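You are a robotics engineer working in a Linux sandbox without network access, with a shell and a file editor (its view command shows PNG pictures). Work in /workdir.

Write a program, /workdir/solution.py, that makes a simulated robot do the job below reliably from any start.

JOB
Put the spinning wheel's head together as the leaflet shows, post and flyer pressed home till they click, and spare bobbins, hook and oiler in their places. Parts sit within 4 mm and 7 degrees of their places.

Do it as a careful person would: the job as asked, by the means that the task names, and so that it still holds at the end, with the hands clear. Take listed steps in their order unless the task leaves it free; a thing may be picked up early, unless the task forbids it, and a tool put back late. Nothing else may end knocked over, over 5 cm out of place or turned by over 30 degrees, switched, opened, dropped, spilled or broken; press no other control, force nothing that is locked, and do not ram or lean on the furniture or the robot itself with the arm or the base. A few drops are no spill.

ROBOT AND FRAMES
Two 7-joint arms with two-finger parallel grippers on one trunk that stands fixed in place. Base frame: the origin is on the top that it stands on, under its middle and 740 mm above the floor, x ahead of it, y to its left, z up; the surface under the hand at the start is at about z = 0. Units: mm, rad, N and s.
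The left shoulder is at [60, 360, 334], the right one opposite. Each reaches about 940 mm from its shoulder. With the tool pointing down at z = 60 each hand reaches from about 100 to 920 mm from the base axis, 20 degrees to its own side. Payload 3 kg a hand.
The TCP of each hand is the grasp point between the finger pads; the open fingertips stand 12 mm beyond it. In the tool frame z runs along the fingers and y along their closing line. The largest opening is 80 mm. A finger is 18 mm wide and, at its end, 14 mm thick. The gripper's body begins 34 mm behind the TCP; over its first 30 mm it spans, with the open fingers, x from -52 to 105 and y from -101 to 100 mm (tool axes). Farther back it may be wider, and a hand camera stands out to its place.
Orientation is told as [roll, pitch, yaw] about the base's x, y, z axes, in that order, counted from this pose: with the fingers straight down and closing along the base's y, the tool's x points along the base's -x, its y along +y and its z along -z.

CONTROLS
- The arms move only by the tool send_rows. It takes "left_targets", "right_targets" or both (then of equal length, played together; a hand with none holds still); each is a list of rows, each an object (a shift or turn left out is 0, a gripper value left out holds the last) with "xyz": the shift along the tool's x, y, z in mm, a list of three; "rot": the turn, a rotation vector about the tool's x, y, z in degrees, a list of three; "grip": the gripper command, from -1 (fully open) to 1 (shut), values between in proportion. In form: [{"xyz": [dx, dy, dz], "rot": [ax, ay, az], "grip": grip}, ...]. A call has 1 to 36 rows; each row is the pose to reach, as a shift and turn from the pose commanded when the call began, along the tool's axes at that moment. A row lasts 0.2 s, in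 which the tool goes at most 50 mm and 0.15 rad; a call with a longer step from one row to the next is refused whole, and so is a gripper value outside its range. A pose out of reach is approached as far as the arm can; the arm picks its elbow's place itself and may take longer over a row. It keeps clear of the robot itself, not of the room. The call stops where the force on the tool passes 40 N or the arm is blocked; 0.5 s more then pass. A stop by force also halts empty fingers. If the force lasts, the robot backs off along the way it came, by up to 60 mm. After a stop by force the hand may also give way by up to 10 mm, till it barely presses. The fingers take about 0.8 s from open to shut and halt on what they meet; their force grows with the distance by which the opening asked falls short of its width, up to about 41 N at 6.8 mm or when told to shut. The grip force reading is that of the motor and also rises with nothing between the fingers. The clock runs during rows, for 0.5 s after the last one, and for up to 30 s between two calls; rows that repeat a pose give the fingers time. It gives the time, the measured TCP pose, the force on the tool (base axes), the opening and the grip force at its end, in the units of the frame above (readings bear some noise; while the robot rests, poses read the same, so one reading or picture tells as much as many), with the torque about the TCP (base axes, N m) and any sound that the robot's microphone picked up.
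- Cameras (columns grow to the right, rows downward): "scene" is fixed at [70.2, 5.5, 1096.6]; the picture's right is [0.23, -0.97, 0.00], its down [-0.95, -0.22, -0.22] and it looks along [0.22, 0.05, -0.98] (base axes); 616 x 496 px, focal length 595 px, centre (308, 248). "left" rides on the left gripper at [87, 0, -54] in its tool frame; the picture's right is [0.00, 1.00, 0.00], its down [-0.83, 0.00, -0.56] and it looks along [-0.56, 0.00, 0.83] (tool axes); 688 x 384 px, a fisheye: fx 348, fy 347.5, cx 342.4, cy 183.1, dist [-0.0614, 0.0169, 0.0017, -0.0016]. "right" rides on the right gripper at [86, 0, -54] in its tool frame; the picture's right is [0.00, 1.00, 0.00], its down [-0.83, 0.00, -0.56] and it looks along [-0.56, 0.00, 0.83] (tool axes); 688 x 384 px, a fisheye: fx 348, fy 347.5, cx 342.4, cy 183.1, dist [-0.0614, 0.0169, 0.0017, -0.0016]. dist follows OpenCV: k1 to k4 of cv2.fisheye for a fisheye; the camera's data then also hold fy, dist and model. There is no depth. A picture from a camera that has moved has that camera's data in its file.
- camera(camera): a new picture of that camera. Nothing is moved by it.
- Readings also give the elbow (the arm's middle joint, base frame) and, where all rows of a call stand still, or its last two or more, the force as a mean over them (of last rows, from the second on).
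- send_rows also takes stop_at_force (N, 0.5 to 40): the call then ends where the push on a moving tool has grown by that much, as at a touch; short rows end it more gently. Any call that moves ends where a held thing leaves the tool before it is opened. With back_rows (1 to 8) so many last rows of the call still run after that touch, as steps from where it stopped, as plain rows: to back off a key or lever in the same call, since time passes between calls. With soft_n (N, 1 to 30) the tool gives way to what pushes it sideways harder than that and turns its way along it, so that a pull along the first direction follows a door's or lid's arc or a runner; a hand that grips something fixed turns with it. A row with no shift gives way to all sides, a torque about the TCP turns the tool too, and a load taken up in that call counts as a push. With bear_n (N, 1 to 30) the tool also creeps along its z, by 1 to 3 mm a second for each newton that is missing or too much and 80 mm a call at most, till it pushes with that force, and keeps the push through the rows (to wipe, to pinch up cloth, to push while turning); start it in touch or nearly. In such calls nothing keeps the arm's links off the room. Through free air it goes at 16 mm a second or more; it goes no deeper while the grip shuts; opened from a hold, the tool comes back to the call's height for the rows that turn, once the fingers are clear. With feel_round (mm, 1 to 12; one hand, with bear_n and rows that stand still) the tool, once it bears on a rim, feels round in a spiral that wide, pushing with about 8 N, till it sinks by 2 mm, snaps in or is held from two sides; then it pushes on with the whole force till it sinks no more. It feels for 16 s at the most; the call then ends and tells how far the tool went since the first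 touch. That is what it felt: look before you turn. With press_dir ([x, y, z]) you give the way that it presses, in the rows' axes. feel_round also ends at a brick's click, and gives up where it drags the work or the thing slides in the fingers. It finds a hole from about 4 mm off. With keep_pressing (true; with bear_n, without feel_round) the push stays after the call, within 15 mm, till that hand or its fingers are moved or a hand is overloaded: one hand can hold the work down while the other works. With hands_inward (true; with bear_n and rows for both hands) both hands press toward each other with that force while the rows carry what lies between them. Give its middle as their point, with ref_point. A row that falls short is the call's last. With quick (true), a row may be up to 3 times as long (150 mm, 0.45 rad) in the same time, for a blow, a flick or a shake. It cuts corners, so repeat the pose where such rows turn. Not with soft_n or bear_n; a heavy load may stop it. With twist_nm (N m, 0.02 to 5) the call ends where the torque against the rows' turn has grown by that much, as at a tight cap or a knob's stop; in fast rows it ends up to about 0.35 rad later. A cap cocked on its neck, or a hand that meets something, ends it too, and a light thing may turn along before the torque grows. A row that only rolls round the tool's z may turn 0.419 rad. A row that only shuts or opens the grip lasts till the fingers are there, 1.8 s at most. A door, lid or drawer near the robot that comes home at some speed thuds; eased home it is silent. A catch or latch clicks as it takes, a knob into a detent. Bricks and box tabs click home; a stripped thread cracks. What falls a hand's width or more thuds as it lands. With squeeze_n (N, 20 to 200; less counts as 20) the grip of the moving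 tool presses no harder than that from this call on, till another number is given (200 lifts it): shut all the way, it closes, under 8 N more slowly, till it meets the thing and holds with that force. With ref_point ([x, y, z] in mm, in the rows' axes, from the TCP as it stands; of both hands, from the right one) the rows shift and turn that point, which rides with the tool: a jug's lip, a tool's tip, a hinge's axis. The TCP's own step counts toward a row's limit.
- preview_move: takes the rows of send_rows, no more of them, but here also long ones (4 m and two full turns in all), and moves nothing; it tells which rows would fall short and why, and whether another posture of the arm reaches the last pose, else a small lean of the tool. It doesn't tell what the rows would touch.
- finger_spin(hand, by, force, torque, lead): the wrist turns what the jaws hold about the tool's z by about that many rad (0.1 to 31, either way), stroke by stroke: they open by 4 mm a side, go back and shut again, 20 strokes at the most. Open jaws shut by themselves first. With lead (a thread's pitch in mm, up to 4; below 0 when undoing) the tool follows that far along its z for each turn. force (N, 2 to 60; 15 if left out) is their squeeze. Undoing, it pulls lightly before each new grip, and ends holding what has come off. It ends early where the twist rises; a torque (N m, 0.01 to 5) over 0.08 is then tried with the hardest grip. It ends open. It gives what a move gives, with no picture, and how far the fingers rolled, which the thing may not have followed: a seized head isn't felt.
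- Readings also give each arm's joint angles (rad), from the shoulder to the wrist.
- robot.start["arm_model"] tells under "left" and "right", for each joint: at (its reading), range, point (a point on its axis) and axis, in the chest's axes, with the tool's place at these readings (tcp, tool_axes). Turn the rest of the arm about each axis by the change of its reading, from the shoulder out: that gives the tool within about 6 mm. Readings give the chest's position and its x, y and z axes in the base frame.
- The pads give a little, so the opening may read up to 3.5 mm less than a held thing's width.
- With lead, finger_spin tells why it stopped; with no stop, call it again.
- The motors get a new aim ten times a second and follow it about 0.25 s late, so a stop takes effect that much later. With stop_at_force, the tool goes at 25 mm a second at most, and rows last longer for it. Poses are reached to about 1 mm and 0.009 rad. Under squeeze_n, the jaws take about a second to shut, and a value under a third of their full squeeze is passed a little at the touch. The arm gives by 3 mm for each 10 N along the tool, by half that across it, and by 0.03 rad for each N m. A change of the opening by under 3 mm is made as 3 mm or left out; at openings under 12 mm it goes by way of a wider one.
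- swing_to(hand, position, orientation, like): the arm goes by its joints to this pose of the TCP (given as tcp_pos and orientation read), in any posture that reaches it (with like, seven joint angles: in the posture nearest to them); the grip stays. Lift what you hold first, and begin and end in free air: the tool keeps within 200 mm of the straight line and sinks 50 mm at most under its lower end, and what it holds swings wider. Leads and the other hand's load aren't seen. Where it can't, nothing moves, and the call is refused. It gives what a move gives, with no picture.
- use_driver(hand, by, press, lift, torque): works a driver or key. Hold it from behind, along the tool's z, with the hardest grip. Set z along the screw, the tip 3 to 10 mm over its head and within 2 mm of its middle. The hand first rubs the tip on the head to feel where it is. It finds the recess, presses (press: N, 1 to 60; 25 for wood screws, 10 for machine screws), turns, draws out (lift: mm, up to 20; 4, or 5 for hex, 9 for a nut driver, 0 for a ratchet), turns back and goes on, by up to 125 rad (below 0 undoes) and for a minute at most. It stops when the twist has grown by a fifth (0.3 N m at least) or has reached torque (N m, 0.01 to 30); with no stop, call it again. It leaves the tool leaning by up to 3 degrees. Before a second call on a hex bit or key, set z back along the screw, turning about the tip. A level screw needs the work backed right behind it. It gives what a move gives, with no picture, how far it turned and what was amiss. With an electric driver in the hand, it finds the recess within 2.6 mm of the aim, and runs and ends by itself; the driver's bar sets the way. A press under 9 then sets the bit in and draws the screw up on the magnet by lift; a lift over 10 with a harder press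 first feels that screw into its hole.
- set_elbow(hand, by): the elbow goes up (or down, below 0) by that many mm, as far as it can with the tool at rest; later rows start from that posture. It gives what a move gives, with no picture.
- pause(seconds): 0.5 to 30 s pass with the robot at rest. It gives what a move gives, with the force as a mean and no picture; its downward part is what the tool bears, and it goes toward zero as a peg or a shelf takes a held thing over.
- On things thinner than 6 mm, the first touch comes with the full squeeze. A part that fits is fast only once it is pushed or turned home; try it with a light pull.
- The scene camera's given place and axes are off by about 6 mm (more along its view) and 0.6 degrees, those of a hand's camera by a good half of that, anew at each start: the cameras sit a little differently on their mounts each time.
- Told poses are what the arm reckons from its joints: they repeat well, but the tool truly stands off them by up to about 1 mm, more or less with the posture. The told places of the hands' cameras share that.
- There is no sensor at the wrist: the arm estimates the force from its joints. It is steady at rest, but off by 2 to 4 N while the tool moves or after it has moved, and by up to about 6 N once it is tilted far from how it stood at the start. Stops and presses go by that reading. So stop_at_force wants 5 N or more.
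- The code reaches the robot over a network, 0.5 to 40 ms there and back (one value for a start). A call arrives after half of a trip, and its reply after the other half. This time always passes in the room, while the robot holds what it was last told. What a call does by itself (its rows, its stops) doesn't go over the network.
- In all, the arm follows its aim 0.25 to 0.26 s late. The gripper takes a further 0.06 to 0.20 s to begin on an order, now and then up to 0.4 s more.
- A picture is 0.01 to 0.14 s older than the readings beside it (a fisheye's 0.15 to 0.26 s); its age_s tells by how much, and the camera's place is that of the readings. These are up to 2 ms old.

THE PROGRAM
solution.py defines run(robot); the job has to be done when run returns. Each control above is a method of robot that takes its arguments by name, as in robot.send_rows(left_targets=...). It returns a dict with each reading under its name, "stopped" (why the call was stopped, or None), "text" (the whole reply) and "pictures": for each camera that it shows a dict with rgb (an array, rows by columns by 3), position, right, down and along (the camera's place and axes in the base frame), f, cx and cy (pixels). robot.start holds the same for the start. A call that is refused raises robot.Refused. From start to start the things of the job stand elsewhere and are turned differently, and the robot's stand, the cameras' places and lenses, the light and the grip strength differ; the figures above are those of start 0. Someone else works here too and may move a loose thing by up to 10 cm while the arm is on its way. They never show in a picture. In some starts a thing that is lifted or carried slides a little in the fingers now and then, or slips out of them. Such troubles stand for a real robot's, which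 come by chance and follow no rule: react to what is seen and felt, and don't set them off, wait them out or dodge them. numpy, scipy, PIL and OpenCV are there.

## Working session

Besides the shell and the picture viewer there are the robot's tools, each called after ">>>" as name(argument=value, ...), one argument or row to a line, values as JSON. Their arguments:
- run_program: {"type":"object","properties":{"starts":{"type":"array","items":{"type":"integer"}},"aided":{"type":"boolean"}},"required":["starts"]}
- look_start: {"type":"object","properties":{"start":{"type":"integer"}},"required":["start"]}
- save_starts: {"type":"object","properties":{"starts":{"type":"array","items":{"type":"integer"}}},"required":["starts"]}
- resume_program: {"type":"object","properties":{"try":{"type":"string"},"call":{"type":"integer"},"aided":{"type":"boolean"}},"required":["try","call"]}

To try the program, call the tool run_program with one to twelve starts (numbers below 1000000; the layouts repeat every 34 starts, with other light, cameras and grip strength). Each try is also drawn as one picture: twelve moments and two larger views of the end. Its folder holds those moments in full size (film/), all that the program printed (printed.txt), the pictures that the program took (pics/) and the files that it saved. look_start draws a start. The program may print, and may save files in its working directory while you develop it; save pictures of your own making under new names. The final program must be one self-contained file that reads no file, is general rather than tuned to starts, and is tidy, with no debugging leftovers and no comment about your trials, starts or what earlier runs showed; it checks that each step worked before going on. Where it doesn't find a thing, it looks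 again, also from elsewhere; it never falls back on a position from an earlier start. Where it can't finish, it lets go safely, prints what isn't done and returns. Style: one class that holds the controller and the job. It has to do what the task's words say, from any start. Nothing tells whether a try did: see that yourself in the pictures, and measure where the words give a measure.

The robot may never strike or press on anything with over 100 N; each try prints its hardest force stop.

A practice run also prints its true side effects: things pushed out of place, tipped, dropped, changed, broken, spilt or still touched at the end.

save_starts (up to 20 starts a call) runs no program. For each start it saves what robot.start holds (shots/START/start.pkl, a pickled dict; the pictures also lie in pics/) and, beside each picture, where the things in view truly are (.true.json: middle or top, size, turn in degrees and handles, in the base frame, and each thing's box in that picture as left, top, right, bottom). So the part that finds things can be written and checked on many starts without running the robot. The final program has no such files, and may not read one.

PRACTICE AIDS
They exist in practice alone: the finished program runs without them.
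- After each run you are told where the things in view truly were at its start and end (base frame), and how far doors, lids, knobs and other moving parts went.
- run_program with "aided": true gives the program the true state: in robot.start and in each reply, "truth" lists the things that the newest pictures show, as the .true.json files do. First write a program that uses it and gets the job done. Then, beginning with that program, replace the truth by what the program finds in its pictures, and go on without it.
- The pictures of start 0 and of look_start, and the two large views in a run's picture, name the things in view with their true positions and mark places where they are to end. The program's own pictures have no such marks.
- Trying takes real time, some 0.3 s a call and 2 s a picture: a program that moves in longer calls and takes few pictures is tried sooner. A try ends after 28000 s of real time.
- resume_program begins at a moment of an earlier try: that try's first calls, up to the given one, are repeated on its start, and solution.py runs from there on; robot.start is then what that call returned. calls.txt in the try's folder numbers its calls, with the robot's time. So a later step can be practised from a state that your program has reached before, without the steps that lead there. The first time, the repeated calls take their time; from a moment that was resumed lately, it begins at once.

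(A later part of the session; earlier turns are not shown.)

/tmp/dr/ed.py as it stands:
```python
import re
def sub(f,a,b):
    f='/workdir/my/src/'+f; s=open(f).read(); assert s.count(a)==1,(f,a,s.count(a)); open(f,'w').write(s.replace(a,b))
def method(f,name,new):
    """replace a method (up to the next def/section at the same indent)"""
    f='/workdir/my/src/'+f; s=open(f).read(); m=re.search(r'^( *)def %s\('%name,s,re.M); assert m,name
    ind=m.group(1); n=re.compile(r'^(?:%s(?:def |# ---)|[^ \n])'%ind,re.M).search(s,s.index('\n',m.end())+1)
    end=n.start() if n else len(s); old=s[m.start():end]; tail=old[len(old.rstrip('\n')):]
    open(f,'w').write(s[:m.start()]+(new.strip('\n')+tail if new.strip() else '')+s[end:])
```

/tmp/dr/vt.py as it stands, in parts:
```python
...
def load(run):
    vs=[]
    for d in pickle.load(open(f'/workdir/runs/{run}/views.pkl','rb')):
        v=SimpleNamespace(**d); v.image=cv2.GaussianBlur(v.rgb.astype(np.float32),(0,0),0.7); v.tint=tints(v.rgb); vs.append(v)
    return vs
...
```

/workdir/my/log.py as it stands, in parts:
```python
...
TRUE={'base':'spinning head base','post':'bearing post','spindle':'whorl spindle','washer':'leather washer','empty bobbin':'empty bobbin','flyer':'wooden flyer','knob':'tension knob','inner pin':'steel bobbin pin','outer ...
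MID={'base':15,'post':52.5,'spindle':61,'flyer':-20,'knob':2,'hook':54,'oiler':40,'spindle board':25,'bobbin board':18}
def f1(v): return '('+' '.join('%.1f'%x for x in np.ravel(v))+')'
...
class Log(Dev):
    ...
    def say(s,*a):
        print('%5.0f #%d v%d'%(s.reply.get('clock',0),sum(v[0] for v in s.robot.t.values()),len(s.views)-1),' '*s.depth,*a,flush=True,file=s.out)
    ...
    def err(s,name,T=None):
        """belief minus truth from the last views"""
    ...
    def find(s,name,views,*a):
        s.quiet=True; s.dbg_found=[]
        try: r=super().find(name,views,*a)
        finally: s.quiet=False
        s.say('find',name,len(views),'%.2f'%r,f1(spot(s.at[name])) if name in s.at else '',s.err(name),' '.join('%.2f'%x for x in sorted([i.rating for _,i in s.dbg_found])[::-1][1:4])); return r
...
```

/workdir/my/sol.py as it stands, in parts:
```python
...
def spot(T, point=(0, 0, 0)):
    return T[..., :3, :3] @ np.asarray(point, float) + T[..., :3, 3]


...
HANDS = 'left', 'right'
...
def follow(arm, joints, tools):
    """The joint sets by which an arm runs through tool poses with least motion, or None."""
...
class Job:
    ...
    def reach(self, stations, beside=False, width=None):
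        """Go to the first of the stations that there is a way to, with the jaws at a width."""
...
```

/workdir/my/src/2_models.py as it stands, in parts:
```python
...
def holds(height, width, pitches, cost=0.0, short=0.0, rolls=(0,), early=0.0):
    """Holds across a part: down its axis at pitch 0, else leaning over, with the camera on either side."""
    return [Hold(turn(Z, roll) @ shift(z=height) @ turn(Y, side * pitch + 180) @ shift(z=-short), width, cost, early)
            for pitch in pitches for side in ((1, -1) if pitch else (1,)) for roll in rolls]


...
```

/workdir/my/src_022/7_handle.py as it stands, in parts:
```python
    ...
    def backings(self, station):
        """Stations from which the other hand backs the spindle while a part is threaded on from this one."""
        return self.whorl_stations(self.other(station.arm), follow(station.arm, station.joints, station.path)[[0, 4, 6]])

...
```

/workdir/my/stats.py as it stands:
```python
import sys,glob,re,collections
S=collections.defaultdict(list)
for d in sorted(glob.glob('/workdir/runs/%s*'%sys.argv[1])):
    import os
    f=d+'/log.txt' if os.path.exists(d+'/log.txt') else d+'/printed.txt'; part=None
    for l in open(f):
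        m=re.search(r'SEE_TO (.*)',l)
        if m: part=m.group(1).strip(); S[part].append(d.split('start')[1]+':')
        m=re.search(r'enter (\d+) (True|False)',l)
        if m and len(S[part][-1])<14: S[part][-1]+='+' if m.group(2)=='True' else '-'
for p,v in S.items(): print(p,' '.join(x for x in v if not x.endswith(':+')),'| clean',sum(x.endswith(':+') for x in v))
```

```bash
cd /workdir/my; cat src/8_do.py
```

```text
    # ------------------------------------------------------------ taking and setting down

    def refit(self, name, views):
        """Match the base or a board anew, with all that it carries; it counts as shifted only if that matches better."""
        pose, model = levelled(self.at[name]), self.model_of(name)
        still, shifted = (sought(self.group(name), model, pose, (far, far, 0.2, 0.05, 0.05, far / 2.5), pose) for far in (0.6, 5))
        self.fit([still], views, (3.5, 2, 1.5))
        self.fit([shifted], views, (16, 10, 6, 3.5, 2, 1.5))
        item = shifted if shifted.support > 1.12 * still.support + 0.04 and shifted.count > 60 else still
        if item.count > 60 and item.support < SEEN:
            return False
        self.move(name, item.pose)
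        return True

    def refit_grip(self, arm, views):
        """Match a held part anew; only a view from the side tells well how it has turned between the fingers."""
        slide, lean = (3, 4) if len(views) > 1 else (1.2, 0.3 if arm.load == 'spindle' else 1.2)
        item = sought([arm.load], MODELS[arm.load], arm.grip, (slide, 0.3, slide, 0.4, lean, 0.4), np.eye(4), arm.hand)
        self.fit([item], views, (12, 8, 5, 3, 2, 1.5))
        if item.support > SEEN:
            arm.grip = item.pose

    def recheck(self, name, view):
        """Match a part anew from close by; tell whether it is there."""
        if name in self.on and not self.refit(self.on[name][0], [view]):
            return False
        item = sought([name], MODELS[name], self.at[name], (3, 3, 0.5, 0.7, 0.7, 3), shift(*spot(self.at[name])))
        self.fit([item], [view], (4, 2.5, 1.5) if name in self.on else (9, 6, 3.5, 2, 1.5))
        if item.support > SEEN:
            self.at[name] = item.pose
        return item.support > SEEN

    def take(self, arm, name, hold):
        path, before = self.reach(self.pick_stations(arm, name, hold), width=opening(hold)).path, self.at[name]
        if not self.recheck(name, self.snap(arm.hand)):
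            self.locate(self.on[name][0] if name in self.on else name)
            raise Setback(f'the {name} had moved')
        path = self.at[name] @ inverse(before) @ path
        arm.aim, arm.way_out = arm.tool, [path[0]]
        self.send(arm, path[1:3])
        arm.aim = arm.tool
        self.send(arm, [path[3]], stop_at_force=10)
        if np.linalg.norm(spot(arm.tool) - spot(path[3])) > 3:
            raise Setback(f'the fingers met something beside the {name}')
        self.jaws(arm, 0, squeeze_n=PARTS[name].squeeze)
        if not -4 < arm.width - hold.width < 2:
            self.jaws(arm, opening(hold))
            raise Setback(f'the fingers did not close on the {name}')
        miss = spot(inverse(arm.tool) @ path[3])
        arm.load, arm.hold, arm.grip = name, hold._replace(askew=None), shift(miss[0], 0, miss[2]) @ inverse(hold.pose)
        self.on.pop(name, None)
        self.forget(name)
        arm.way_out = [path[4]]
        self.withdraw(arm)

    def withdraw(self, arm):
        way, arm.way_out = arm.way_out, []
        if way and self.send(arm, way):
            raise Setback(f'the {arm.hand} hand was stopped as it drew back')

    def let_go(self, arm, clear):
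        name, arm.load = arm.load, None
        self.jaws(arm, min(arm.hold.width + clear, 80))
        self.at[name] = arm.tool @ arm.grip
        arm.way_out = [arm.aim @ shift(z=-50)]

    def set_down(self, arm, pose):
        """Put what a hand holds down to rest in a pose."""
        name, self.at[arm.load] = arm.load, pose
        stations = list(islice(self.pick_stations(arm, name, arm.hold), 4))
        self.forget(name)
        path = self.reach(station._replace(path=station.path[[4, 3]], joints=follow(arm, station.joints, station.path)[4])
                          for station in stations).path
        arm.way_out = [path[0]]
        self.send(arm, [shift(z=8) @ path[1]])
        self.send(arm, [shift(z=-1.5) @ path[1]], step=2, stop_at_force=6)
        self.let_go(arm, 14)
        self.withdraw(arm)
        self.at[name] = path[1] @ inverse(arm.hold.pose)

    def drag(self, name, handle, holds, pose):
        """Grip a thing by a handle and draw it to another pose without lifting it."""
        change, ways = pose @ inverse(self.at[name]), []
        for hold in holds:
            tools = self.at[handle] @ PARTS[handle].turns @ hold.pose
            paths = np.stack([tools @ shift(z=-55), tools @ shift(z=-20), tools], 1)
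            for arm in self.arms.values():
                balls, others = self.tool_balls(opening(hold)), self.obstacles(self.group(name))
                for station in islice(self.stations(arm, paths, self.tilt_costs(tools), balls, self.obstacles(), 0.3), 3):
                    onward = change @ station.path[::-1]
                    way = follow(arm, station.joints, np.vstack([station.path, onward]))
                    if way is not None and np.minimum(way - arm.low, arm.high - way).min() > 0.04:
                        if self.arm_gaps(arm, link_poses(arm, way), others, RESTING).min() > 5:
                            ways.append(station._replace(index=hold))
        station = self.reach(sorted(ways, key=lambda station: station.cost), width=opening(holds[0]))
        arm, before = station.arm, self.at['base']
        self.refit('base', [self.snap(arm.hand)])
        path = self.at['base'] @ inverse(before) @ station.path
        arm.aim, arm.way_out = arm.tool, [path[0]]
        if self.send(arm, path[1:], stop_at_force=12):
            raise Setback(f'the fingers met something beside the {handle}')
        self.jaws(arm, 0, squeeze_n=200)
        gripped = arm.width > station.index.width - 4
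        if gripped:
            self.send(arm, [pose @ inverse(self.at[name]) @ path[2]], step=6, stop_at_force=20)
            self.move(name, arm.tool @ inverse(path[2]) @ self.at[name])
        self.jaws(arm, opening(station.index))
        arm.way_out = [arm.aim @ shift(z=-55)]
        self.withdraw(arm)
        if not gripped:
            raise Setback(f'the fingers did not close on the {handle}')

    def move_aside(self, name, grasps, wanted, clear_of=None):
        arm, hold, pose = self.detour(name, grasps, wanted, clear_of)
        self.take(arm, name, hold)
        self.set_down(arm, pose)

    def make_way(self, name, grasps):
        """Change something so that a part can be brought to its place: move a part in the way, the part itself or the base."""
        def clear_away(other):
            self.move_aside(other, self.grasps(other), list(self.fitting_grasps(other)), spot(self.at[name]))

        def shift_base(grasps):
            self.drag('base', 'post', POST_HANDLES, self.better_base(name, grasps))

        wanted = list(self.fitting_grasps(name))
        if not wanted:
            return shift_base(None)
        blockers = [(other, freed) for other, freed in self.blockers(name) if len(freed) > len(grasps)]
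        remedies = [partial(clear_away, other) for other, freed in blockers if any(self.placings(name, freed))]
        remedies += [partial(self.move_aside, name, grasps, wanted)] + [partial(clear_away, other) for other, _ in blockers]
        remedies += [partial(shift_base, grasps)] * ('post' in self.group('base')) + [partial(self.move_aside, name, grasps, [])]
        for remedy in remedies:
            with suppress(NoPlan):
                return remedy()
        raise Setback(f'no hand can take the {name}')

    def fetch(self, name):
        """Get a part into a hand in such a way that it can be put in its place."""
        for _ in range(4):
            if name not in self.at:
                self.locate(name)
            grasps = self.grasps(name)
            for hold, station in islice(self.placings(name, grasps), 1):
                self.take(station.arm, name, hold)
                return station.arm
            self.make_way(name, grasps)
        raise Setback(f'there is no way to bring the {name} to its place')

    # ------------------------------------------------------------ putting in place

    def back_spindle(self, stations, beside):
        """Push the spindle home with shut fingertips and leave them there."""
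        station = self.reach(stations, beside, 0)
        arm = station.arm
        arm.way_out = [station.path[1], station.path[0]]
        self.send(arm, [station.path[1]])
        self.send(arm, [station.path[-1]], step=6)
        self.on['spindle'] = 'base', PLACES['spindle']
        self.move('base', self.at['base'])

    def observe(self, arm, point):
        """Bring the other hand to where it sees a point from the side; tell whether it got there."""
        other = self.other(arm)
        side = unit(arm.tool[:3, 1] * np.sign(arm.tool[:3, 1] @ (other.shoulder - point)) + 0.8 * Z)
        points = point + 20 * np.array([X, Y, Z, -X, -Y, -Z])
        for distance in (230, 370):
            with suppress(Setback):
                return bool(self.reach(self.viewpoints([other], points, distance, facing=side, partner=arm.joints, beside=arm), True))
        return False

    def enter(self, arm, roll, offsets):
        """Feel a held part's tip into its hole or onto its pin; give the offset at which it went, or None."""
        name, entry = arm.load, PARTS[arm.load].entry
        for offset in offsets:
            goal = self.place_of(name) @ roll @ shift(*offset)
            before, within = (goal @ short_of(name, mm) @ inverse(arm.grip) for mm in (entry + 4, entry - 8))
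            self.send(arm, [before])
            self.send(arm, [within], step=2, stop_at_force=7)
            went = np.linalg.norm(spot(arm.tool) - spot(within)) < 3
            if went and name in ('spindle', *THREADED):
                mouth = self.place_of(name)
                self.refit('base', [self.snap(arm.hand)])
                went = abs(spot(inverse(mouth) @ self.place_of(name))[2]) < 3
            if went:
                return goal
            self.send(arm, [before])
        return None

    def press_home(self, arm, way, most, backer=None):
        """Push on in short steps until the part clicks; a hand that backs it pushes back."""
        for _ in range(12):
            if self.clicked or -arm.force @ way > most or self.send(arm, [shift(*1.5 * way) @ arm.aim]):
                break
            if backer and not self.clicked and -arm.force @ way > 4:
                self.send(backer, [shift(*-way) @ backer.aim])
        if not self.clicked:
            raise Setback(f'the {arm.load} did not click')

    def ease_off(self, arm, way):
        """Take the push off a part."""
        for _ in range(3):
            if -arm.force @ way > 4:
                self.send(arm, [shift(*0.3 * (arm.force @ way) * way) @ arm.aim])

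    def line_up(self, arm):
        """Bring a held part before its place, with the other hand behind the spindle if it is to go on that."""
        name = arm.load
        station = self.reach(station for _, station in self.placings(name, [(0, arm, arm.hold)]))
        if name in THREADED:
            try:
                self.back_spindle(self.backings(station), True)
            except Setback:
                if name == 'flyer':
                    self.park(arm)
                    self.back_spindle(self.backings(station), True)
                    self.reach([station], beside=True)
        return station

    def find_way_in(self, arm, station):
        """Aim by sight, then by feel, until the tip of a held part is in; give the pose in which the part will be home."""
        name, other, watchers = arm.load, self.other(arm), [arm]
        for attempt, offsets in enumerate(PROBES):
            if attempt == 1 and (other.way_out or self.observe(arm, spot(self.place_of(name)))):
                watchers.append(other)
            views = [self.snap(watcher.hand) for watcher in watchers]
            if not self.refit('base', views):
                self.draw_back()
                self.locate('base')
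                raise Setback('the base had moved')
            self.refit_grip(arm, views)
            arm.aim, arm.way_out = arm.tool, [station.path[0]]
            goal = self.enter(arm, PARTS[name].turns[station.index], offsets)
            if goal is not None:
                return goal
        raise Setback(f'the {name} did not find its way in')

    def put(self, arm):
        """Bring the part in a hand to its place and let it go there."""
        name, hold, other = arm.load, arm.hold, self.other(arm)
        station = self.line_up(arm)
        self.clicked = False
        goal = self.find_way_in(arm, station)
        way, on_axle = -short_of(name, 1)[2, 3] * goal[:3, 2], name in ('spindle', *THREADED)
        end = goal @ short_of(name, hold.early) @ inverse(arm.grip)
        self.send(arm, [end if hold.early or on_axle else shift(*2 * way) @ end], step=4, stop_at_force=9)
        if name == 'post':
            self.press_home(arm, way, 34)
        elif name == 'flyer':
            self.press_home(arm, way, 28, other)
            self.send(arm, [shift(*1.5 * way) @ end])
        elif (spot(end) - spot(arm.tool)) @ way > 4:
            raise Setback(f'the {name} stuck on its way in')
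        self.withdraw(other)
        if not on_axle:
            self.ease_off(arm, way)
        self.let_go(arm, 8)
        self.withdraw(arm)
        for part in THREADED[:THREADED.index(name)] if name in THREADED else ():
            if spot(inverse(PLACES[part]) @ self.on[part][1])[2] > hold.early:
                self.on[part] = 'base', PLACES[part] @ short_of(part, hold.early)
        self.on[name] = 'base', PLACES[name] @ short_of(name, hold.early * on_axle)
        self.move('base', self.at['base'])

    def in_place(self, name, views):
        """Whether some views show a part in its place."""
        self.refit('base', views)
        item = sought([name], MODELS[name], self.at[name], (0.5, 0.5, 3, 1, 1, 0.1), self.at[name])
        self.fit([item], views, (5, 3, 2, 1.5))
        return item.support > SEEN and abs(spot(inverse(self.at[name]) @ item.pose)[2]) < 4

    def confirm(self, name, arm):
        """Make sure that a part is where it was put, looking again from elsewhere if need be."""
        views = [self.snap(arm.hand)]
        for _ in range(2):
            if self.in_place(name, views[-1:]):
                return
            with suppress(Setback):
                views.append(self.look(self.points_of(name), 200, views, without=[name]))
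        if not self.in_place(name, views[-1:]):
            self.locate(name)
            raise Setback(f'the {name} did not stay in its place')

    def assemble(self, name):
        arm = next((arm for arm in self.arms.values() if arm.load == name), None) or self.fetch(name)
        self.put(arm)
        self.confirm(name, arm)

    def seat_spindle(self):
        """If the spindle stands out, push it home by its whorl, or else draw it home by its tip."""
        if spot(inverse(PLACES['spindle']) @ self.on['spindle'][1])[2] < -1:
            stations = list(islice(merge(*(self.whorl_stations(arm) for arm in self.arms.values()), key=lambda s: s.cost), 4))
            if stations:
                self.back_spindle(stations, False)
                self.draw_back()
            else:
                self.drag('spindle', 'spindle', SHAFT_HANDLES, self.place_of('spindle'))
                self.on['spindle'] = 'base', PLACES['spindle']

    # ------------------------------------------------------------ the whole job

    def draw_back(self):
        for arm in self.arms.values():
            with suppress(Setback):
                self.withdraw(arm)

    def lay_aside(self):
        """Set down whatever the hands hold."""
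        for arm in self.arms.values():
            if arm.load:
                self.set_down(arm, self.detour(arm.load, [(0, arm, arm.hold)], [])[2])

    def see_to(self, name):
        """Put one part in its place; after a setback try again, in time with a fresh grip."""
        for attempt in range(6):
            try:
                if attempt in (2, 4):
                    self.lay_aside()
                if self.on.get(name, ('',))[0] != 'base':
                    self.assemble(name)
                if 'spindle' in self.group('base'):
                    self.seat_spindle()
                return
            except (Setback, self.robot.Refused) as trouble:
                print(f'Setback with the {name}: {trouble}.')
                self.draw_back()
        raise Setback(f'the {name} could not be put in its place')

    def work(self):
        try:
            self.survey()
            self.first_base = self.at['base']
            for name in PARTS:
                self.see_to(name)
        except (Setback, self.robot.Refused) as trouble:
            print(f'Stopped: {trouble}.')
        for step in [self.draw_back, self.lay_aside] + [partial(self.park, arm) for arm in self.arms.values()]:
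            with suppress(Setback, self.robot.Refused):
                step()
        missing = [name for name in PARTS if name not in self.group('base')]
        print('Not done: ' + ', '.join(missing) + '.' if missing else 'The head is put together.')


def run(robot):
    Job(robot).work()
```

```bash
cd /workdir/my; cat log.py; echo -----; cat devjob.py; echo -----; cat dry.py; echo ----; cat fake.py; echo ----; cat vt.py; echo ----; cat devsol.py; cat lv.sh; cat sv.py
```

```text
"""dev subclass with step logging"""
from devjob import *
import functools, traceback
TRUE={'base':'spinning head base','post':'bearing post','spindle':'whorl spindle','washer':'leather washer','empty bobbin':'empty bobbin','flyer':'wooden flyer','knob':'tension knob','inner pin':'steel bobbin pin','outer pin':'steel bobbin pin','red bobbin':'red wool bobbin','green bobbin':'green wool bobbin','oiler':'yellow oiler','hook':'blue threading hook','spindle board':'spindle parts board','bobbin board':'bobbin board'}
MID={'base':15,'post':52.5,'spindle':61,'flyer':-20,'knob':2,'hook':54,'oiler':40,'spindle board':25,'bobbin board':18}
def f1(v): return '('+' '.join('%.1f'%x for x in np.ravel(v))+')'
def d6(T): return f1(untwist(T)*(1,1,1,57.3,57.3,57.3))
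class Log(Dev):
    def __init__(s,robot):
        s.dbg_found=[]; s.depth=0; s.truth={}; s.calls=0
        s.out=open('log.txt','w') if type(robot).__name__!='Fake' else sys.stdout
        import sol
        def tell(*a):
            s.say('>>>',*a)
            if s.out is not sys.stdout: print('%.0f'%s.reply.get('clock',0),*a,flush=True)
        sol.print=tell
        super().__init__(robot)
    def say(s,*a):
        print('%5.0f #%d v%d'%(s.reply.get('clock',0),sum(v[0] for v in s.robot.t.values()),len(s.views)-1),' '*s.depth,*a,flush=True,file=s.out)
    def snap(s,camera):
        n=len(s.robot.truths); v=super().snap(camera); v.truth=s.robot.truths[-1] if len(s.robot.truths)>n else []; v.on=dict(s.on); v.keep_out=list(s.keep_out); return v
    def err(s,name,T=None):
        """belief minus truth from the last views"""
        T=s.at.get(name) if T is None else T
        if T is None: return ''
        p=spot(T,(0,0,MID.get(name,0)))
        for v in s.views[::-1][:3]:
            c=[t for t in v.truth if t['name']==TRUE[name]]
            if c:
                t=min(c,key=lambda t:np.linalg.norm(p-t['centre']))
                return 'err%s tilt %d'%(f1(p-t['centre']),t['tilt'])+(' dyaw %.1f'%((np.degrees(np.arctan2(T[1,0],T[0,0]))-t['yaw']+180)%360-180) if name not in PARTS else '')
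        return ''
    def note(s,reply):
        if reply.get('stopped') or reply.get('heard'):
            s.reply=reply; s.say('   !',str(reply.get('stopped'))[:150],reply.get('heard') or '','F',f1(reply['left_wrist_force']),f1(reply['right_wrist_force']))
        super().note(reply)
    def fit(s,items,views,*a,**k):
        old=[i.pose for i in items]; super().fit(items,views,*a,**k)
        s.its+=items
        if not s.quiet:
            for i,o in zip(items,old): s.say('fit',i.names[0],d6(inverse(i.axes)@i.pose@inverse(o)@i.axes),'sup %.2f n %d'%(i.support,i.count),s.err(i.names[0],s.arms[i.hand].tool@i.pose if i.hand else i.pose))
    quiet=False; its=[]
    def refit(s,name,views):
        s.quiet=True; s.its=[]; o=s.at[name]
        try: r=super().refit(name,views)
        finally: s.quiet=False
        s.say('refit',name,r,*['%s sup %.2f n %d%s'%(f1((untwist(i.pose@inverse(o)@shift(*spot(o)))-np.r_[spot(o),0,0,0])[[0,1,5]]*(1,1,57.3)),i.support,i.count,'*'*(i.pose is s.at[name])) for i in s.its],s.err(name)); return r
    def find(s,name,views,*a):
        s.quiet=True; s.dbg_found=[]
        try: r=super().find(name,views,*a)
        finally: s.quiet=False
        s.say('find',name,len(views),'%.2f'%r,f1(spot(s.at[name])) if name in s.at else '',s.err(name),' '.join('%.2f'%x for x in sorted([i.rating for _,i in s.dbg_found])[::-1][1:4])); return r
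    def take(s,arm,name,hold):
        s.tag=name; s.say('TAKE',name,arm.hand,'hold',[h.pose is hold.pose for h in PARTS[name].holds].index(True),hold.askew is not None,f1(hold.pose[:3,3]),f1(hold.pose[:3,2]),hold.width,hold.early)
        super().take(arm,name,hold); s.say('took w %.1f'%arm.width,d6(arm.grip@hold.pose))
    def enter(s,arm,roll,offsets):
        r=super().enter(arm,roll,offsets); s.say('enter',len(offsets),r is not None,'F',f1(arm.force)); return r
    def let_go(s,arm,clear):
        name=arm.load; s.say('let go',name,'F',f1(arm.force),'w %.1f'%arm.width,'rel',f1(spot(inverse(s.place_of(name))@arm.tool@arm.grip))); super().let_go(arm,clear)
    def in_place(s,name,views):
        r=super().in_place(name,views); s.say('in_place',name,r); return r
    def work(s):
        try: super().work()
        except Exception: traceback.print_exc(file=sys.stdout)
        finally: s.save()
def traced(name):
    def f(s,*a,**k):
        s.say(name.upper(),*[getattr(x,'hand',x) if not isinstance(x,np.ndarray) else f1(spot(x) if x.shape==(4,4) else x) for x in a if isinstance(x,(str,SimpleNamespace,np.ndarray))]); s.depth+=1
        try: return getattr(super(Log,s),name)(*a,**k)
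        finally: s.depth-=1
    setattr(Log,name,f)
for n in ('locate','put','set_down','drag','back_spindle','observe','press_home','see_to','better_base','detour','make_way'): traced(n)
-----
"""dev subclass: truth-based world, logging"""
import sys; sys.path.insert(0,'/workdir/my')
from sol import *
import sol, pickle, time, json
np.set_printoptions(precision=2,suppress=True,linewidth=200)
ON_SB={'spindle':shift(1,-67.5,47)@ALONG_X@shift(z=-61.3),'hook':shift(-75,2.5,6),'inner pin':shift(0,77.5,65),'outer pin':shift(75,77.5,65)}
ON_BB={'washer':shift(-85,-66.7,25)@ALONG_X,'empty bobbin':shift(12.5,-65.5,45.7)@ALONG_X,'red bobbin':shift(70,2.6,62.5),'green bobbin':shift(70,77.6,62.5),'flyer':shift(-16.8,27.3,38)@ALONG_X}
def world_of(things,leaf=None):
    th={t['name']:t for t in things}; W={}
    def P(t,z=0): return shift(t['centre'][0],t['centre'][1],z)@turn(Z,t['yaw'])
    if 'spinning head base' in th: W['base']=P(th['spinning head base'])
    if 'spinning head leaflet' in th and leaf is not None: leaf+=easel(P(th['spinning head leaflet'])@shift(y=-96.5)@turn(Z,90),420)
    if 'spindle parts board' in th: W['spindle board']=P(th['spindle parts board'])
    elif 'blue threading hook' in th: W['spindle board']=P(th['blue threading hook'])@shift(75,-2)
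    if 'bobbin board' in th: W['bobbin board']=P(th['bobbin board'])
    elif 'red wool bobbin' in th: W['bobbin board']=P(th['red wool bobbin'])@shift(-70,-9)
    for b,on in (('spindle board',ON_SB),('bobbin board',ON_BB)):
        if b in W: W.update({n:W[b]@T for n,T in on.items()})
    if 'bearing post' in th:
        t=th['bearing post']; W['post']=P(t,18)@turn(Z,180)@ALONG_X@shift(z=-50.5) if t['tilt'] else P(t,24)
    if 'tension knob' in th:
        t=th['tension knob']; W['knob']=P(t,11)@ALONG_X@shift(z=-2) if t['tilt'] else P(t,18)
    if 'yellow oiler' in th: W['oiler']=P(th['yellow oiler'])
    return W
def layout(n,leaf=None):
    th=[]
    for c in ['scene','left','right']: th+=json.load(open(f'/workdir/shots/{n}/pics/000_{c}.true.json'))['things']
    return world_of(th,leaf)
class Timed:
    def __init__(s,r): s.truths=[]; s.r=r; s.t={}; s.start=r.start; s.Refused=r.Refused
    def __getattr__(s,n):
        def f(**k):
            t=time.time()
            try:
                r=getattr(s.r,n)(**k)
                if n=='camera' and 'truth' in r: s.truths.append(r['truth'])
                return r
            finally: a=s.t.setdefault(n,[0,0]); a[0]+=1; a[1]+=time.time()-t
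        return f
class Dev(Job):
    def __init__(s,robot):
        s.views=[]; s.t0=time.time(); s.tag=''
        super().__init__(Timed(robot))
    def snap(s,camera):
        v=super().snap(camera); v.tag=s.tag; v.at=dict(s.at); v.clock=s.reply['clock']; v.mount=dict(s.mount); s.views.append(v); return v
    def swing(s,arm,joints,halvings=2):
        if halvings==1 and not getattr(s,'told',None) is s.goal:
            s.told=s.goal; o=s.other(arm); way=np.linspace(arm.joints,s.goal,7)
            print('REFUSED',arm.hand,arm.joints.tolist(),np.round(s.goal,3).tolist(),o.joints.tolist(),ball_gaps(*s.hull(arm,link_poses(arm,way)),*s.hull(o,link_poses(o,o.joints))).round(),s.arm_gaps(arm,link_poses(arm,way),s.obstacles()).round())
        if halvings==2: s.goal=joints
        if halvings==0: print('  refused half')
        super().swing(arm,joints,halvings)
    def save(s):
        print('real',round(time.time()-s.t0),'cpu',round(time.process_time()),{k:(v[0],round(v[1])) for k,v in s.robot.t.items()})
        pickle.dump([{k:x for k,x in vars(v).items() if k not in('image','tint')} for v in s.views],open('views.pkl','wb'))
-----
"""dry run of the planning and the steps on the kinematic fake: dry.py n,n [v]"""
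from log import *
from fake import Fake
import f1 as F
class Dry(Log):
    def __init__(s,n):
        f=Fake(n); s.n=n; super().__init__(f); f.job=s
    def say(s,*a):
        if V: print('%4.0f'%time.process_time(),len(s.robot.r.log),*a,flush=True)
    def snap(s,camera):
        s.robot.r.log.append(('snap',)); return SimpleNamespace(camera=camera,told=s.arms[camera].tool@CAMERA_MOUNT,tools={h:a.tool for h,a in s.arms.items()})
    def fit(s,items,views,*a,**k):
        for i in items: i.support,i.count=.8,200
    def survey(s):
        w=F.world(s.n); s.at,s.keep_out,s.top=w.at,w.keep_out,w.top; s.on={p:(b,T) for b,seats in SEATS.items() for p,T in seats.items()}
    def locate(s,name,views=()): s.at[name]=shift(300,560,18)
    def skip_to(s,name):
        s.survey(); s.first_base=s.at['base']
        for a in s.arms.values(): s.robot.r.put(a.hand,RESTING)
        s.note(s.robot.r.r)
        for n in list(PARTS)[:list(PARTS).index(name)]: s.on[n]='base',PLACES[n]
        s.move('base',s.at['base'])
    def take(s,arm,name,hold): s.w=hold.width-.5; super().take(arm,name,hold)
    def jaws(s,arm,width,**k): super().jaws(arm,s.w if 'squeeze_n' in k else width)
    def drag(s,name,handle,holds,pose): s.w=holds[0].width-.5; super().drag(name,handle,holds,pose)
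    def press_home(s,*a): pass
    def save(s): pass
if __name__=='__main__':
    V=len(sys.argv)>2
    for n in map(int,sys.argv[1].split(',')):
        t=time.process_time(); print('==',n); j=Dry(n); j.work(); L=[l[0] for l in j.robot.r.log]
        print('   ',n,{k:L.count(k) for k in set(L)},'cpu %.0f'%(time.process_time()-t),flush=True)
----
"""kinematic fake robot for offline planning tests"""
from devjob import *
import pickle
class Fake:
    class Refused(Exception): pass
    def __init__(s,n):
        s.start=pickle.load(open(f'/workdir/shots/{n}/start.pkl','rb')); s.r=dict(s.start); s.job=None; s.log=[]
    def put(s,hand,q):
        arm=s.job.arms[hand]; T=link_poses(arm,q)[0,6]
        s.r=dict(s.r); s.r[hand+'_tcp_pos']=spot(T); s.r[hand+'_orientation']=Rotation.from_matrix(T[:3,:3]@POINTING_DOWN).as_euler('xyz'); s.r[hand+'_joint angles']=np.array(q); s.r['stopped']=None
    def swing_to(s,hand,position,orientation,like):
        s.put(hand,like); s.log.append(('swing',hand)); return s.r
    def send_rows(s,**k):
        s.log.append(('rows',))
        for hand in HANDS:
            rows=k.get(hand+'_targets')
            if rows:
                arm=s.job.arms[hand]; T0=link_poses(arm,arm.joints)[0,6]
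                way=follow(arm,arm.joints,[T0@twist(np.r_[r.get('xyz',[0,0,0]),np.radians(r.get('rot',[0,0,0]))]) for r in rows])
                s.put(hand,way[-1])
                if 'grip' in rows[-1]: s.r[hand+'_gripper_width']=40*(1-rows[-1]['grip'])
        return s.r
----
"""offline vision test helpers"""
import sys; sys.path.insert(0,'/workdir/my')
from sol import *
import sol, pickle, time
from lib import tile, rmat
np.set_printoptions(precision=3,suppress=True,linewidth=200)
def view_of(l):
    v=read_picture(l['pic']); v.camera=l['hand']; st=l['st']; v.tools={}
    for h in HANDS:
        T=shift(*st[h+'_tcp_pos']); T[:3,:3]=rmat(st[h+'_orientation']); v.tools[h]=T
    if v.camera in HANDS: v.tools[v.camera]=v.told@inverse(CAMERA_MOUNT)
    v.widths={h:st[h+'_gripper_width'] for h in HANDS}; v.rgb=l['pic']['rgb']
    return v
def item(name,T,sigma=(5,5,0,0,0,.05),hand=None,only=None,model=None,axes=None):
    return SimpleNamespace(name=name,model=model or MODELS[name],pose=T,hand=hand,only=only,sigma=np.array(sigma,float),axes=shift(*T[:3,3]) if axes is None else axes)
def overlay(job,views,idx,scale=2,crop=None,pad=15,only=None):
    ims=[]
    for v in idx:
        im=cv2.resize(np.clip(views[v].rgb*1.25,0,255).astype(np.uint8),None,fx=scale,fy=scale,interpolation=cv2.INTER_CUBIC); allp=[]
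        for vv,i,line,miss,clear,slope in job.dbg:
            if vv!=v or (only is not None and i not in only): continue
            allp.append(line.pixels)
            for p,m,c in list(zip(line.pixels,miss,clear))[::2]:
                q=((p+.5)*scale).astype(int)
                im[q[1]-(scale>2):q[1]+1,q[0]-(scale>2):q[0]+1]=(0,255,0) if abs(m)<1 and c>.3 else (0,200,255)
        if crop and allp:
            p=np.vstack(allp); a=np.maximum(p.min(0)-pad,0)*scale; b=(p.max(0)+pad)*scale
            im=im[int(a[1]):int(b[1]),int(a[0]):int(b[0])]
        ims.append(im[::-1,::-1] if views[v].lens is not None else im)
    return ims
def chains(job,i):
    acc={}
    for vv,ii,line,miss,clear,slope in job.dbg:
        if ii!=i: continue
        mm=miss/np.linalg.norm(slope,axis=1)
        for r in np.unique(line.run):
            k=(line.run==r)&(clear>.4)&(line.weight>.9)
            if k.sum()>5: acc.setdefault(tuple(np.round(line.points[line.run==r][:,2].mean(keepdims=True)).astype(int))+(int(r),),[]).append(np.median(mm[k]))
    print({(int(k[0]),k[1]):'%.2f(%d)'%(np.median(v),len(v)) for k,v in sorted(acc.items())})
def load(run):
    vs=[]
    for d in pickle.load(open(f'/workdir/runs/{run}/views.pkl','rb')):
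        v=SimpleNamespace(**d); v.image=cv2.GaussianBlur(v.rgb.astype(np.float32),(0,0),0.7); v.tint=tints(v.rgb); vs.append(v)
    return vs
def job(n):
    from fake import Fake, layout
    f=Fake(n%34); j=Job(f); f.job=j; j.at=layout(n%34); return j
----
import sys; sys.path.insert(0,'/workdir/my')
from log import *
def run(robot):
    Log(robot).work()
#!/bin/bash
# lv.sh run from to
f=/workdir/runs/$1/log.txt; [ -f $f ] || f=/workdir/runs/$1/printed.txt
awk -v a=$2 -v b=${3:-99999} '{ if ($1 ~ /^[0-9]+$/) t=$1; if (t>=a && t<=b) print }' $f | sed -E 's/stopped in row ([0-9]+) \((left|right) hand\): the force on the tool changed.*  F/touch r\1 F/; s/; the commanded pose is now the measured one//; s/ +/ /g; s/-?\b0\.0\b/0/g; s/ tilt 0//' | cut -c1-${4:-150}
"""sv.py run idx,idx [cols] : views with model overlays as believed at the time"""
from vt import *
run=sys.argv[1]; vs=load(run); idx=[int(i) for i in sys.argv[2].split(',')] if len(sys.argv)>2 else range(len(vs))
j=job(int(run.split('start')[1])); ims=[]
print([(i,v.camera[0],v.tag,round(v.clock)) for i,v in enumerate(vs)] if len(vs)<30 else len(vs))
for i in [i for i in idx if i<len(vs)]:
    v=vs[i]; j.at=dict(v.at); j.mount=v.mount
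    im=np.clip(v.rgb*1.35,0,255).astype(np.uint8).copy()
    if len(sys.argv)<5:
        P=dict(j.at); P.update({l:v.tools[h]@g for h,(w,l,g) in v.holds.items() if l})
        for n,T in P.items():
            if 'board' in n or n=='leaflet': continue
            l=j.traced(v,j.eye(v),MODELS[n],T,pack(j.bodies(v,[n])),4)
            for p in l.pixels.round().astype(int): im[p[1],p[0]]=(0,255,255)
    im=np.ascontiguousarray(im[::-1,::-1] if v.lens is not None else im); cv2.putText(im,'%d %s'%(i,v.camera),(5,15),0,.5,(255,255,255),1); ims.append(im)
tile(ims,int(sys.argv[3]) if len(sys.argv)>3 else 2,'v.png')
```

```bash
cd /workdir/my; export OMP_NUM_THREADS=1 OPENBLAS_NUM_THREADS=1; python3 - <<'Q'
from ed import *
sub('7_handle.py',"follow(station.arm, station.joints, station.path)[[0, 4, 6]])","station.joints[[0, 4, 6]])")
sub('8_do.py',"""        path = self.reach(station._replace(path=station.path[[4, 3]], joints=follow(arm, station.joints, station.path)[4])
                          for station in stations).path""","""        path = self.reach(station._replace(path=station.path[[4, 3]], joints=station.joints[[4, 3]]) for station in stations).path""")
sub('8_do.py',"way = follow(arm, station.joints, np.vstack([station.path, onward]))","way = follow(arm, station.joints[-1], onward)")
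sub('8_do.py',"for _ in range(12):\n            if self.clicked","for _ in range(16):\n            if self.clicked")
sub('../log.py',"""    def find(s,name,views,*a):
        s.quiet=True; s.dbg_found=[]
        try: r=super().find(name,views,*a)
        finally: s.quiet=False
        s.say('find',name,len(views),'%.2f'%r,f1(spot(s.at[name])) if name in s.at else '',s.err(name),' '.join('%.2f'%x for x in sorted([i.rating for _,i in s.dbg_found])[::-1][1:4])); return r""",
"""    def find(s,name,views,*a):
        s.quiet=True; t=time.process_time()
        try: r=super().find(name,views,*a)
        finally: s.quiet=False
        s.say('find',name,len(views),*(['%.2f'%r[0].rating,'raised'*int(r[0].raised),f1(spot(r[0].pose)),s.err(name,r[0].pose)] if r else []),' '.join('%.2f'%i.rating for i in r[1:4]),'%.0fs'%(time.process_time()-t)); return r""")
Q
./build.sh; python3 stats.py 022 | cut -c1-220; ls ../runs | tail -20; timeout 500 python3 dry.py 9,13
```

```text
post 100:---+ 71:-----+ 73:---+ 77:-+++++-+ 81: 83: 85:-+ 90:---+ 98:--+ | clean 3
spindle 101: 71:-------- 90:-+ 94:-+ | clean 5
washer  | clean 5
empty bobbin  | clean 5
flyer 73:----------- 94:+++ | clean 3
knob 100:--+ 85:---+ 94:--+ | clean 1
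inner pin 85: | clean 3
outer pin 94:---+ | clean 2
red bobbin  | clean 3
green bobbin  | clean 3
oiler 100:-+ | clean 2
hook  | clean 3
021_start39
021_start44
022_start100
022_start101
022_start71
022_start73
022_start77
022_start78
022_start81
022_start83
022_start85
022_start90
022_start94
022_start98
023_start77
024_start73
025_start0
025_start34
026_start0
026_start34
== 9
    9 {'snap': 41, 'rows': 134, 'swing': 98} cpu 71
== 13
    13 {'snap': 42, 'rows': 151, 'swing': 107} cpu 115
```

```bash
cd /workdir/my; export OMP_NUM_THREADS=1 OPENBLAS_NUM_THREADS=1; cat > h1.py <<'Q'
from vt import *
import glob
from log import TRUE,MID
for run in sorted(glob.glob('/workdir/runs/022_*')):
    run=run.split('/')[-1]
    try: vs=load(run)
    except Exception as e: print(run,e); continue
    out=[]
    for i,(a,b) in enumerate(zip(vs,vs[1:])):
        if a.camera in HANDS and b.camera in HANDS and a.camera!=b.camera and a.holds[a.camera][1] and np.allclose(a.tools[a.camera],b.tools[a.camera],atol=.5):
            out.append((i,a.holds[a.camera][1]))
    print(run,out)
vs=load('022_start71'); print([t for t in vs[20].truth if t['name'] in (TRUE['post'],TRUE['base'])])
Q
python3 h1.py
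```

```text
022_start100 [(19, 'post'), (21, 'post'), (23, 'post'), (47, 'knob'), (49, 'knob'), (66, 'oiler')]
022_start101 []
022_start71 [(23, 'post'), (25, 'post'), (27, 'post'), (30, 'post'), (36, 'spindle'), (39, 'spindle'), (44, 'spindle'), (57, 'spindle'), (59, 'spindle'), (61, 'spindle')]
022_start73 [(22, 'post'), (24, 'post'), (26, 'post'), (44, 'flyer'), (46, 'flyer'), (48, 'flyer'), (51, 'flyer'), (53, 'flyer'), (55, 'flyer'), (58, 'flyer'), (60, 'flyer'), (62, 'flyer'), (65, 'flyer'), (67, 'flyer'), (69, 'flyer')]
022_start77 [(29, 'post'), (38, 'post')]
022_start78 []
022_start81 []
022_start83 []
022_start85 [(41, 'knob'), (43, 'knob'), (45, 'knob')]
022_start90 [(20, 'post'), (22, 'post'), (24, 'post'), (29, 'spindle')]
022_start94 [(27, 'spindle'), (50, 'knob'), (52, 'knob'), (61, 'outer pin'), (63, 'outer pin'), (65, 'outer pin')]
022_start98 [(19, 'post'), (21, 'post')]
[{'name': 'spinning head base', 'centre': [333.0, -14.0, 15.0], 'size': [290.0, 160.0, 30.0], 'yaw': -94.0, 'tilt': 0, 'foot_top_z': [0.0, 30.0]}, {'name': 'bearing post', 'centre': [112.0, -13.0, 18.0], 'size': [36.0, 40.0, 152.0], 'yaw': 97.0, 'tilt': 90, 'foot_top_z': [0.0, 36.0]}]
```

```bash
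cd /workdir/my; for r in 100 71 90; do echo == $r; grep -n "" ../runs/022_start$r/printed.txt | awk '/PUT/{p++} p==1||(p==2&&0)' | sed -E 's/^[0-9]+://; s/stopped in row ([0-9]+) \((left|right) hand\): the force on the tool changed.*  F/touch r\1 F/; s/; the commanded pose is now the measured one//; s/ +/ /g; s/-?\b0\.0\b/0/g; s/ tilt 0//' | cut -c1-170 | head -32; done
```

```text
== 100
 160 #59 v17 PUT left
 166 #63 v18 refit base True (0 0 0) sup 0.39 n 196 (8.5 2.7 -0.6) sup 0.72 n 211* err(8.4 2.8 0) dyaw -0.5
 166 #63 v18 fit post (-0.1 0.7 1.3 0 -0.4 0.5) sup 0.96 n 151 err(-0.2 -1.7 -0.8) tilt 1
 169 #65 v18 ! touch r5 F (0.9 -1.1 -0.8) (-1.1 -0.2 -0.7)
 170 #66 v18 enter 1 False F (0.8 -0.8 -1.9)
 170 #66 v18 OBSERVE left (310.5 107.0 30.0)
 176 #70 v20 refit base True (-0.1 0.1 0.3) sup 0.48 n 995 (-8.4 -3.0 0.6) sup 0.78 n 994* err(0 -0.3 0.1) dyaw 0.1
 176 #70 v20 fit post (-0.4 0 0.8 0 1.3 0) sup 0.52 n 568 err(0.1 -2.3 -0.9) tilt 1
 179 #72 v20 ! touch r5 F (1.1 0 -0.5) (0.9 0.3 -1.8)
 180 #73 v20 enter 1 False F (0.8 0 -2.7)
 180 #75 v22 refit base True (-0.4 0.1 0.1) sup 0.76 n 975* (-0.7 0.1 0.1) sup 0.73 n 974 err(-0.4 -0.2 0.1) dyaw 0.2
 180 #75 v22 fit post (-0.4 0 0.2 0 -0.3 0) sup 0.59 n 553 err(-0.9 -1.4 -0.4)
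 183 #77 v22 ! touch r5 F (1.4 0 -1.7) (0.9 0.3 -1.8)
 186 #80 v22 ! touch r5 F (1.0 -1.2 -2.3) (0.8 0.2 -1.9)
 190 #83 v22 ! touch r5 F (1.5 -0.9 3.0) (0.8 0.2 -2.0)
 193 #86 v22 ! touch r5 F (1.5 -1.3 -1.6) (0.8 0.2 -1.9)
 196 #89 v22 ! touch r4 F (1.2 -1.4 -1.1) (0.8 0.2 -1.9)
 200 #92 v22 ! touch r5 F (0.7 -0.8 0.2) (0.9 0.1 -2.0)
 201 #93 v22 enter 6 False F (1.1 -1.5 -2.5)
 201 #95 v24 refit base True (-0.1 -0.1 0) sup 0.79 n 985* (-0.2 -0.3 0.1) sup 0.79 n 985 err(-0.5 -0.3 0.1) dyaw 0.2
 201 #95 v24 fit post (0 0 0 0.1 -0.2 0) sup 0.64 n 536 err(-0.8 -1.1 -0.5)
 204 #97 v24 ! touch r5 F (1.9 -0.9 -0.8) (0.9 0.1 -2.0)
 208 #100 v24 enter 12 True F (2.5 -0.4 -1.3)
 209 #101 v24 ! touch r6 F (1.2 -1.2 1.5) (0.9 0.3 -2.0)
 209 #101 v24 PRESS_HOME left (0 0 -1.0)
 214 #106 v24 ! None snap F (-3.0 2.8 17.6) (0.9 0.2 -2.0)
 215 #107 v24 let go post F (1.4 2.8 2.9) w 39.9 rel (0.9 1.4 -1.0)
 218 #110 v25 refit base True (1.2 -1.0 -0.1) sup 0.74 n 468* (1.9 -0.9 -0.3) sup 0.74 n 472 err(0.7 -0.4 -0.1) dyaw 0.1
 218 #110 v25 fit post (0.1 0 -1.3 -0.2 0.3 0) sup 0.85 n 110 err(1.1 -1.0 -0.8)
 218 #110 v25 in_place post True
 218 #110 v25 SEE_TO spindle
 218 #110 v25 TAKE spindle right hold 16 False (0 0 75.0) (-1.0 0 0) 8 94
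== 71
 217 #76 v21 PUT right
 227 #82 v22 refit base True (0.8 0.6 -0.1) sup 0.67 n 234* (1.0 1.2 -0.2) sup 0.73 n 236 err(0.4 0.7 0) dyaw 0.3
 227 #82 v22 fit post (0.3 0 0.3 0 -0.1 0) sup 0.44 n 35 err(0.2 -1.4 1.4)
 230 #84 v22 ! touch r4 F (0.6 0.9 -1.0) (1.5 0.2 0)
 231 #85 v22 enter 1 False F (2.1 0.1 -3.4)
 231 #85 v22 OBSERVE right (297.4 49.2 30.0)
REFUSED left [0.089, 0.97, 1.175, 1.487, -0.691, 2.278, -3.473] [-0.122, 0.855, 1.356, 2.179, -0.972, 1.47, -2.942] [1.018, 0.641, 0.195, 1.674, -0.363, 1.876, -0.178] [4
 refused half
 refused half
REFUSED left [0.044, 0.929, 1.208, 1.662, -0.756, 2.068, -3.348] [0.049, 0.768, 1.316, 1.47, -0.65, 2.321, -3.431] [1.018, 0.641, 0.195, 1.674, -0.363, 1.876, -0.178] [46
 refused half
REFUSED left [0.044, 0.84, 1.258, 1.573, -0.7, 2.187, -3.395] [0.091, 0.891, 1.23, 1.773, -0.574, 1.78, 1.685] [1.018, 0.641, 0.194, 1.674, -0.363, 1.876, -0.178] [50. 62
 refused half
 254 #103 v24 refit base True (-0.4 -0.2 0.1) sup 0.82 n 489* (-0.6 -0.4 0.2) sup 0.81 n 486 err(0 0.5 0.1) dyaw 0.4
 254 #103 v24 fit post (2.0 0.1 -1.1 0 0.4 0) sup 0.54 n 315 err(0.3 -2.0 2.4)
 256 #105 v24 ! touch r3 F (0.8 1.9 -1.1) (1.7 2.6 3.6)
 257 #106 v24 enter 1 False F (0.7 0.6 -2.6)
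 257 #108 v26 refit base True (0.1 -0.4 0.1) sup 0.81 n 495* (0.3 -0.7 0.2) sup 0.81 n 496 err(0 0.1 0.1) dyaw 0.4
 257 #108 v26 fit post (0.3 0.2 0 0 0.4 0) sup 0.57 n 312 err(0.1 -2.4 3.4) tilt 1
 260 #110 v26 ! touch r2 F (0.7 2.0 -1.2) (-0.3 -0.8 -0.2)
 262 #113 v26 ! touch r2 F (0.7 2.0 -1.2) (0 0.9 -0.9)
 265 #116 v26 ! touch r3 F (0.8 1.9 -1.2) (0.3 2.4 4.0)
 268 #119 v26 ! touch r3 F (0.7 1.9 -1.2) (-1.5 1.5 0.1)
 271 #122 v26 ! touch r3 F (0.7 1.9 -1.2) (0.1 0.9 -0.7)
 274 #125 v26 ! touch r3 F (0.7 1.9 -1.1) (-0.7 0.3 1.0)
 275 #126 v26 enter 6 False F (-0.5 -0.1 -2.1)
 275 #128 v28 refit base True (-0.1 -0.3 0) sup 0.82 n 495* (-0.2 -0.5 0) sup 0.82 n 494 err(-0.1 -0.2 0.1) dyaw 0.4
 275 #128 v28 fit post (0.5 0 0 -0.1 0.6 -0.1) sup 0.62 n 312 err(0.3 -3.5 3.4) tilt 2
 277 #130 v28 ! touch r2 F (0.7 2.0 -1.1) (0 1.1 -0.6)
 280 #133 v28 ! touch r3 F (0.7 1.9 -1.1) (0.4 2.3 0.7)
 283 #136 v28 ! touch r3 F (0.7 2.0 -1.2) (-0.8 1.4 0.1)
 286 #139 v28 ! touch r5 F (0.7 1.9 -1.2) (1.3 1.9 3.5)
== 90
 182 #64 v18 PUT right
 187 #67 v19 refit base True (0.2 0.1 0) sup 0.87 n 119* (0.2 0.2 0.1) sup 0.88 n 119 err(-0.5 -0.1 0) dyaw 0.3
 187 #67 v19 fit post (0 0 -0.2 0 0.1 0) sup 0.51 n 35 err(-0.5 -1.7 0.7) tilt 1
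 189 #69 v19 ! touch r4 F (-0.5 -1.2 2.5) (-2.5 -0.2 -1.8)
 190 #70 v19 enter 1 False F (-3.5 0 -2.2)
 190 #70 v19 OBSERVE right (357.9 -208.2 30.0)
 194 #71 v19 ! stopped (left hand): the arm was blocked (hand on something outside) F (-0.1 0.3 1.5) (-3.5 0.3 -2.7)
REFUSED left [0.37, 0.106, 0.279, 1.497, -0.627, 1.265, -2.36] [0.327, 0.866, 1.263, 1.156, -0.679, 1.424, -3.271] [0.492, 0.161, 0.335, 2.468, -0.682, 1.475, -0.319] [24
 refused half
 217 #80 v21 refit base True (0.3 -0.4 0) sup 0.77 n 501* (0.7 -0.9 -0.2) sup 0.76 n 515 err(-0.2 -0.4 0) dyaw 0.3
 217 #80 v21 fit post (-1.6 -0.1 0.5 0 -0.9 0) sup 0.68 n 314 err(-0.3 -0.3 -1.3) tilt 1
 220 #82 v21 ! touch r6 F (0 1.1 3.1) (-2.1 0.8 -3.8)
 221 #83 v21 enter 1 False F (-2.8 1.8 -4.0)
 221 #85 v23 refit base True (0.1 -0.1 -0.1) sup 0.76 n 492* (0.3 -0.4 -0.2) sup 0.75 n 492 err(-0.2 -0.6 0) dyaw 0.3
 221 #85 v23 fit post (0.6 -0.1 -0.4 0 0 0.1) sup 0.67 n 339 err(0 -0.6 0.2)
 224 #87 v23 ! touch r5 F (-0.3 1.2 3.0) (0 0.7 -1.3)
 227 #90 v23 ! touch r5 F (-0.1 1.0 3.0) (-4.2 -0.1 -1.9)
 230 #93 v23 ! touch r5 F (-0.2 1.2 3.1) (-2.7 1.8 -0.9)
 234 #96 v23 ! touch r4 F (0.1 1.4 3.0) (-2.1 -0.1 0.3)
 237 #99 v23 ! touch r4 F (0 1.1 3.0) (-1.6 2.4 -2.2)
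 240 #102 v23 ! touch r4 F (-0.1 1.3 3.1) (-2.3 0.3 -2.8)
 241 #103 v23 enter 6 False F (-3.0 1.4 -3.3)
 241 #105 v25 refit base True (0 -0.1 -0.1) sup 0.76 n 510* (0 -0.2 -0.1) sup 0.76 n 510 err(-0.2 -0.7 0) dyaw 0.2
 241 #105 v25 fit post (0.1 -0.1 -0.4 -0.1 -0.1 0) sup 0.67 n 340 err(-0.4 0.1 0.2)
 243 #107 v25 ! touch r4 F (0 1.3 3.1) (-3.7 0 -1.0)
 247 #110 v25 ! touch r5 F (-0.2 1.5 3.0) (-1.2 0.8 0.4)
 250 #113 v25 ! touch r5 F (-0.2 1.4 3.0) (-1.7 -0.1 -2.0)
 253 #116 v25 ! touch r4 F (-0.2 1.4 3.1) (-3.9 0.1 -0.9)
 257 #119 v25 ! touch r4 F (-0.4 1.2 3.1) (-2.8 1.0 -3.3)
 260 #122 v25 ! touch r4 F (-0.4 1.2 2.9) (-2.9 1.1 0.7)
 263 #125 v25 ! touch r4 F (-0.1 1.3 2.9) (-0.3 1.8 -1.3)
 266 #128 v25 ! touch r4 F (-0.3 1.3 3.0) (-2.4 0 -1.2)
```

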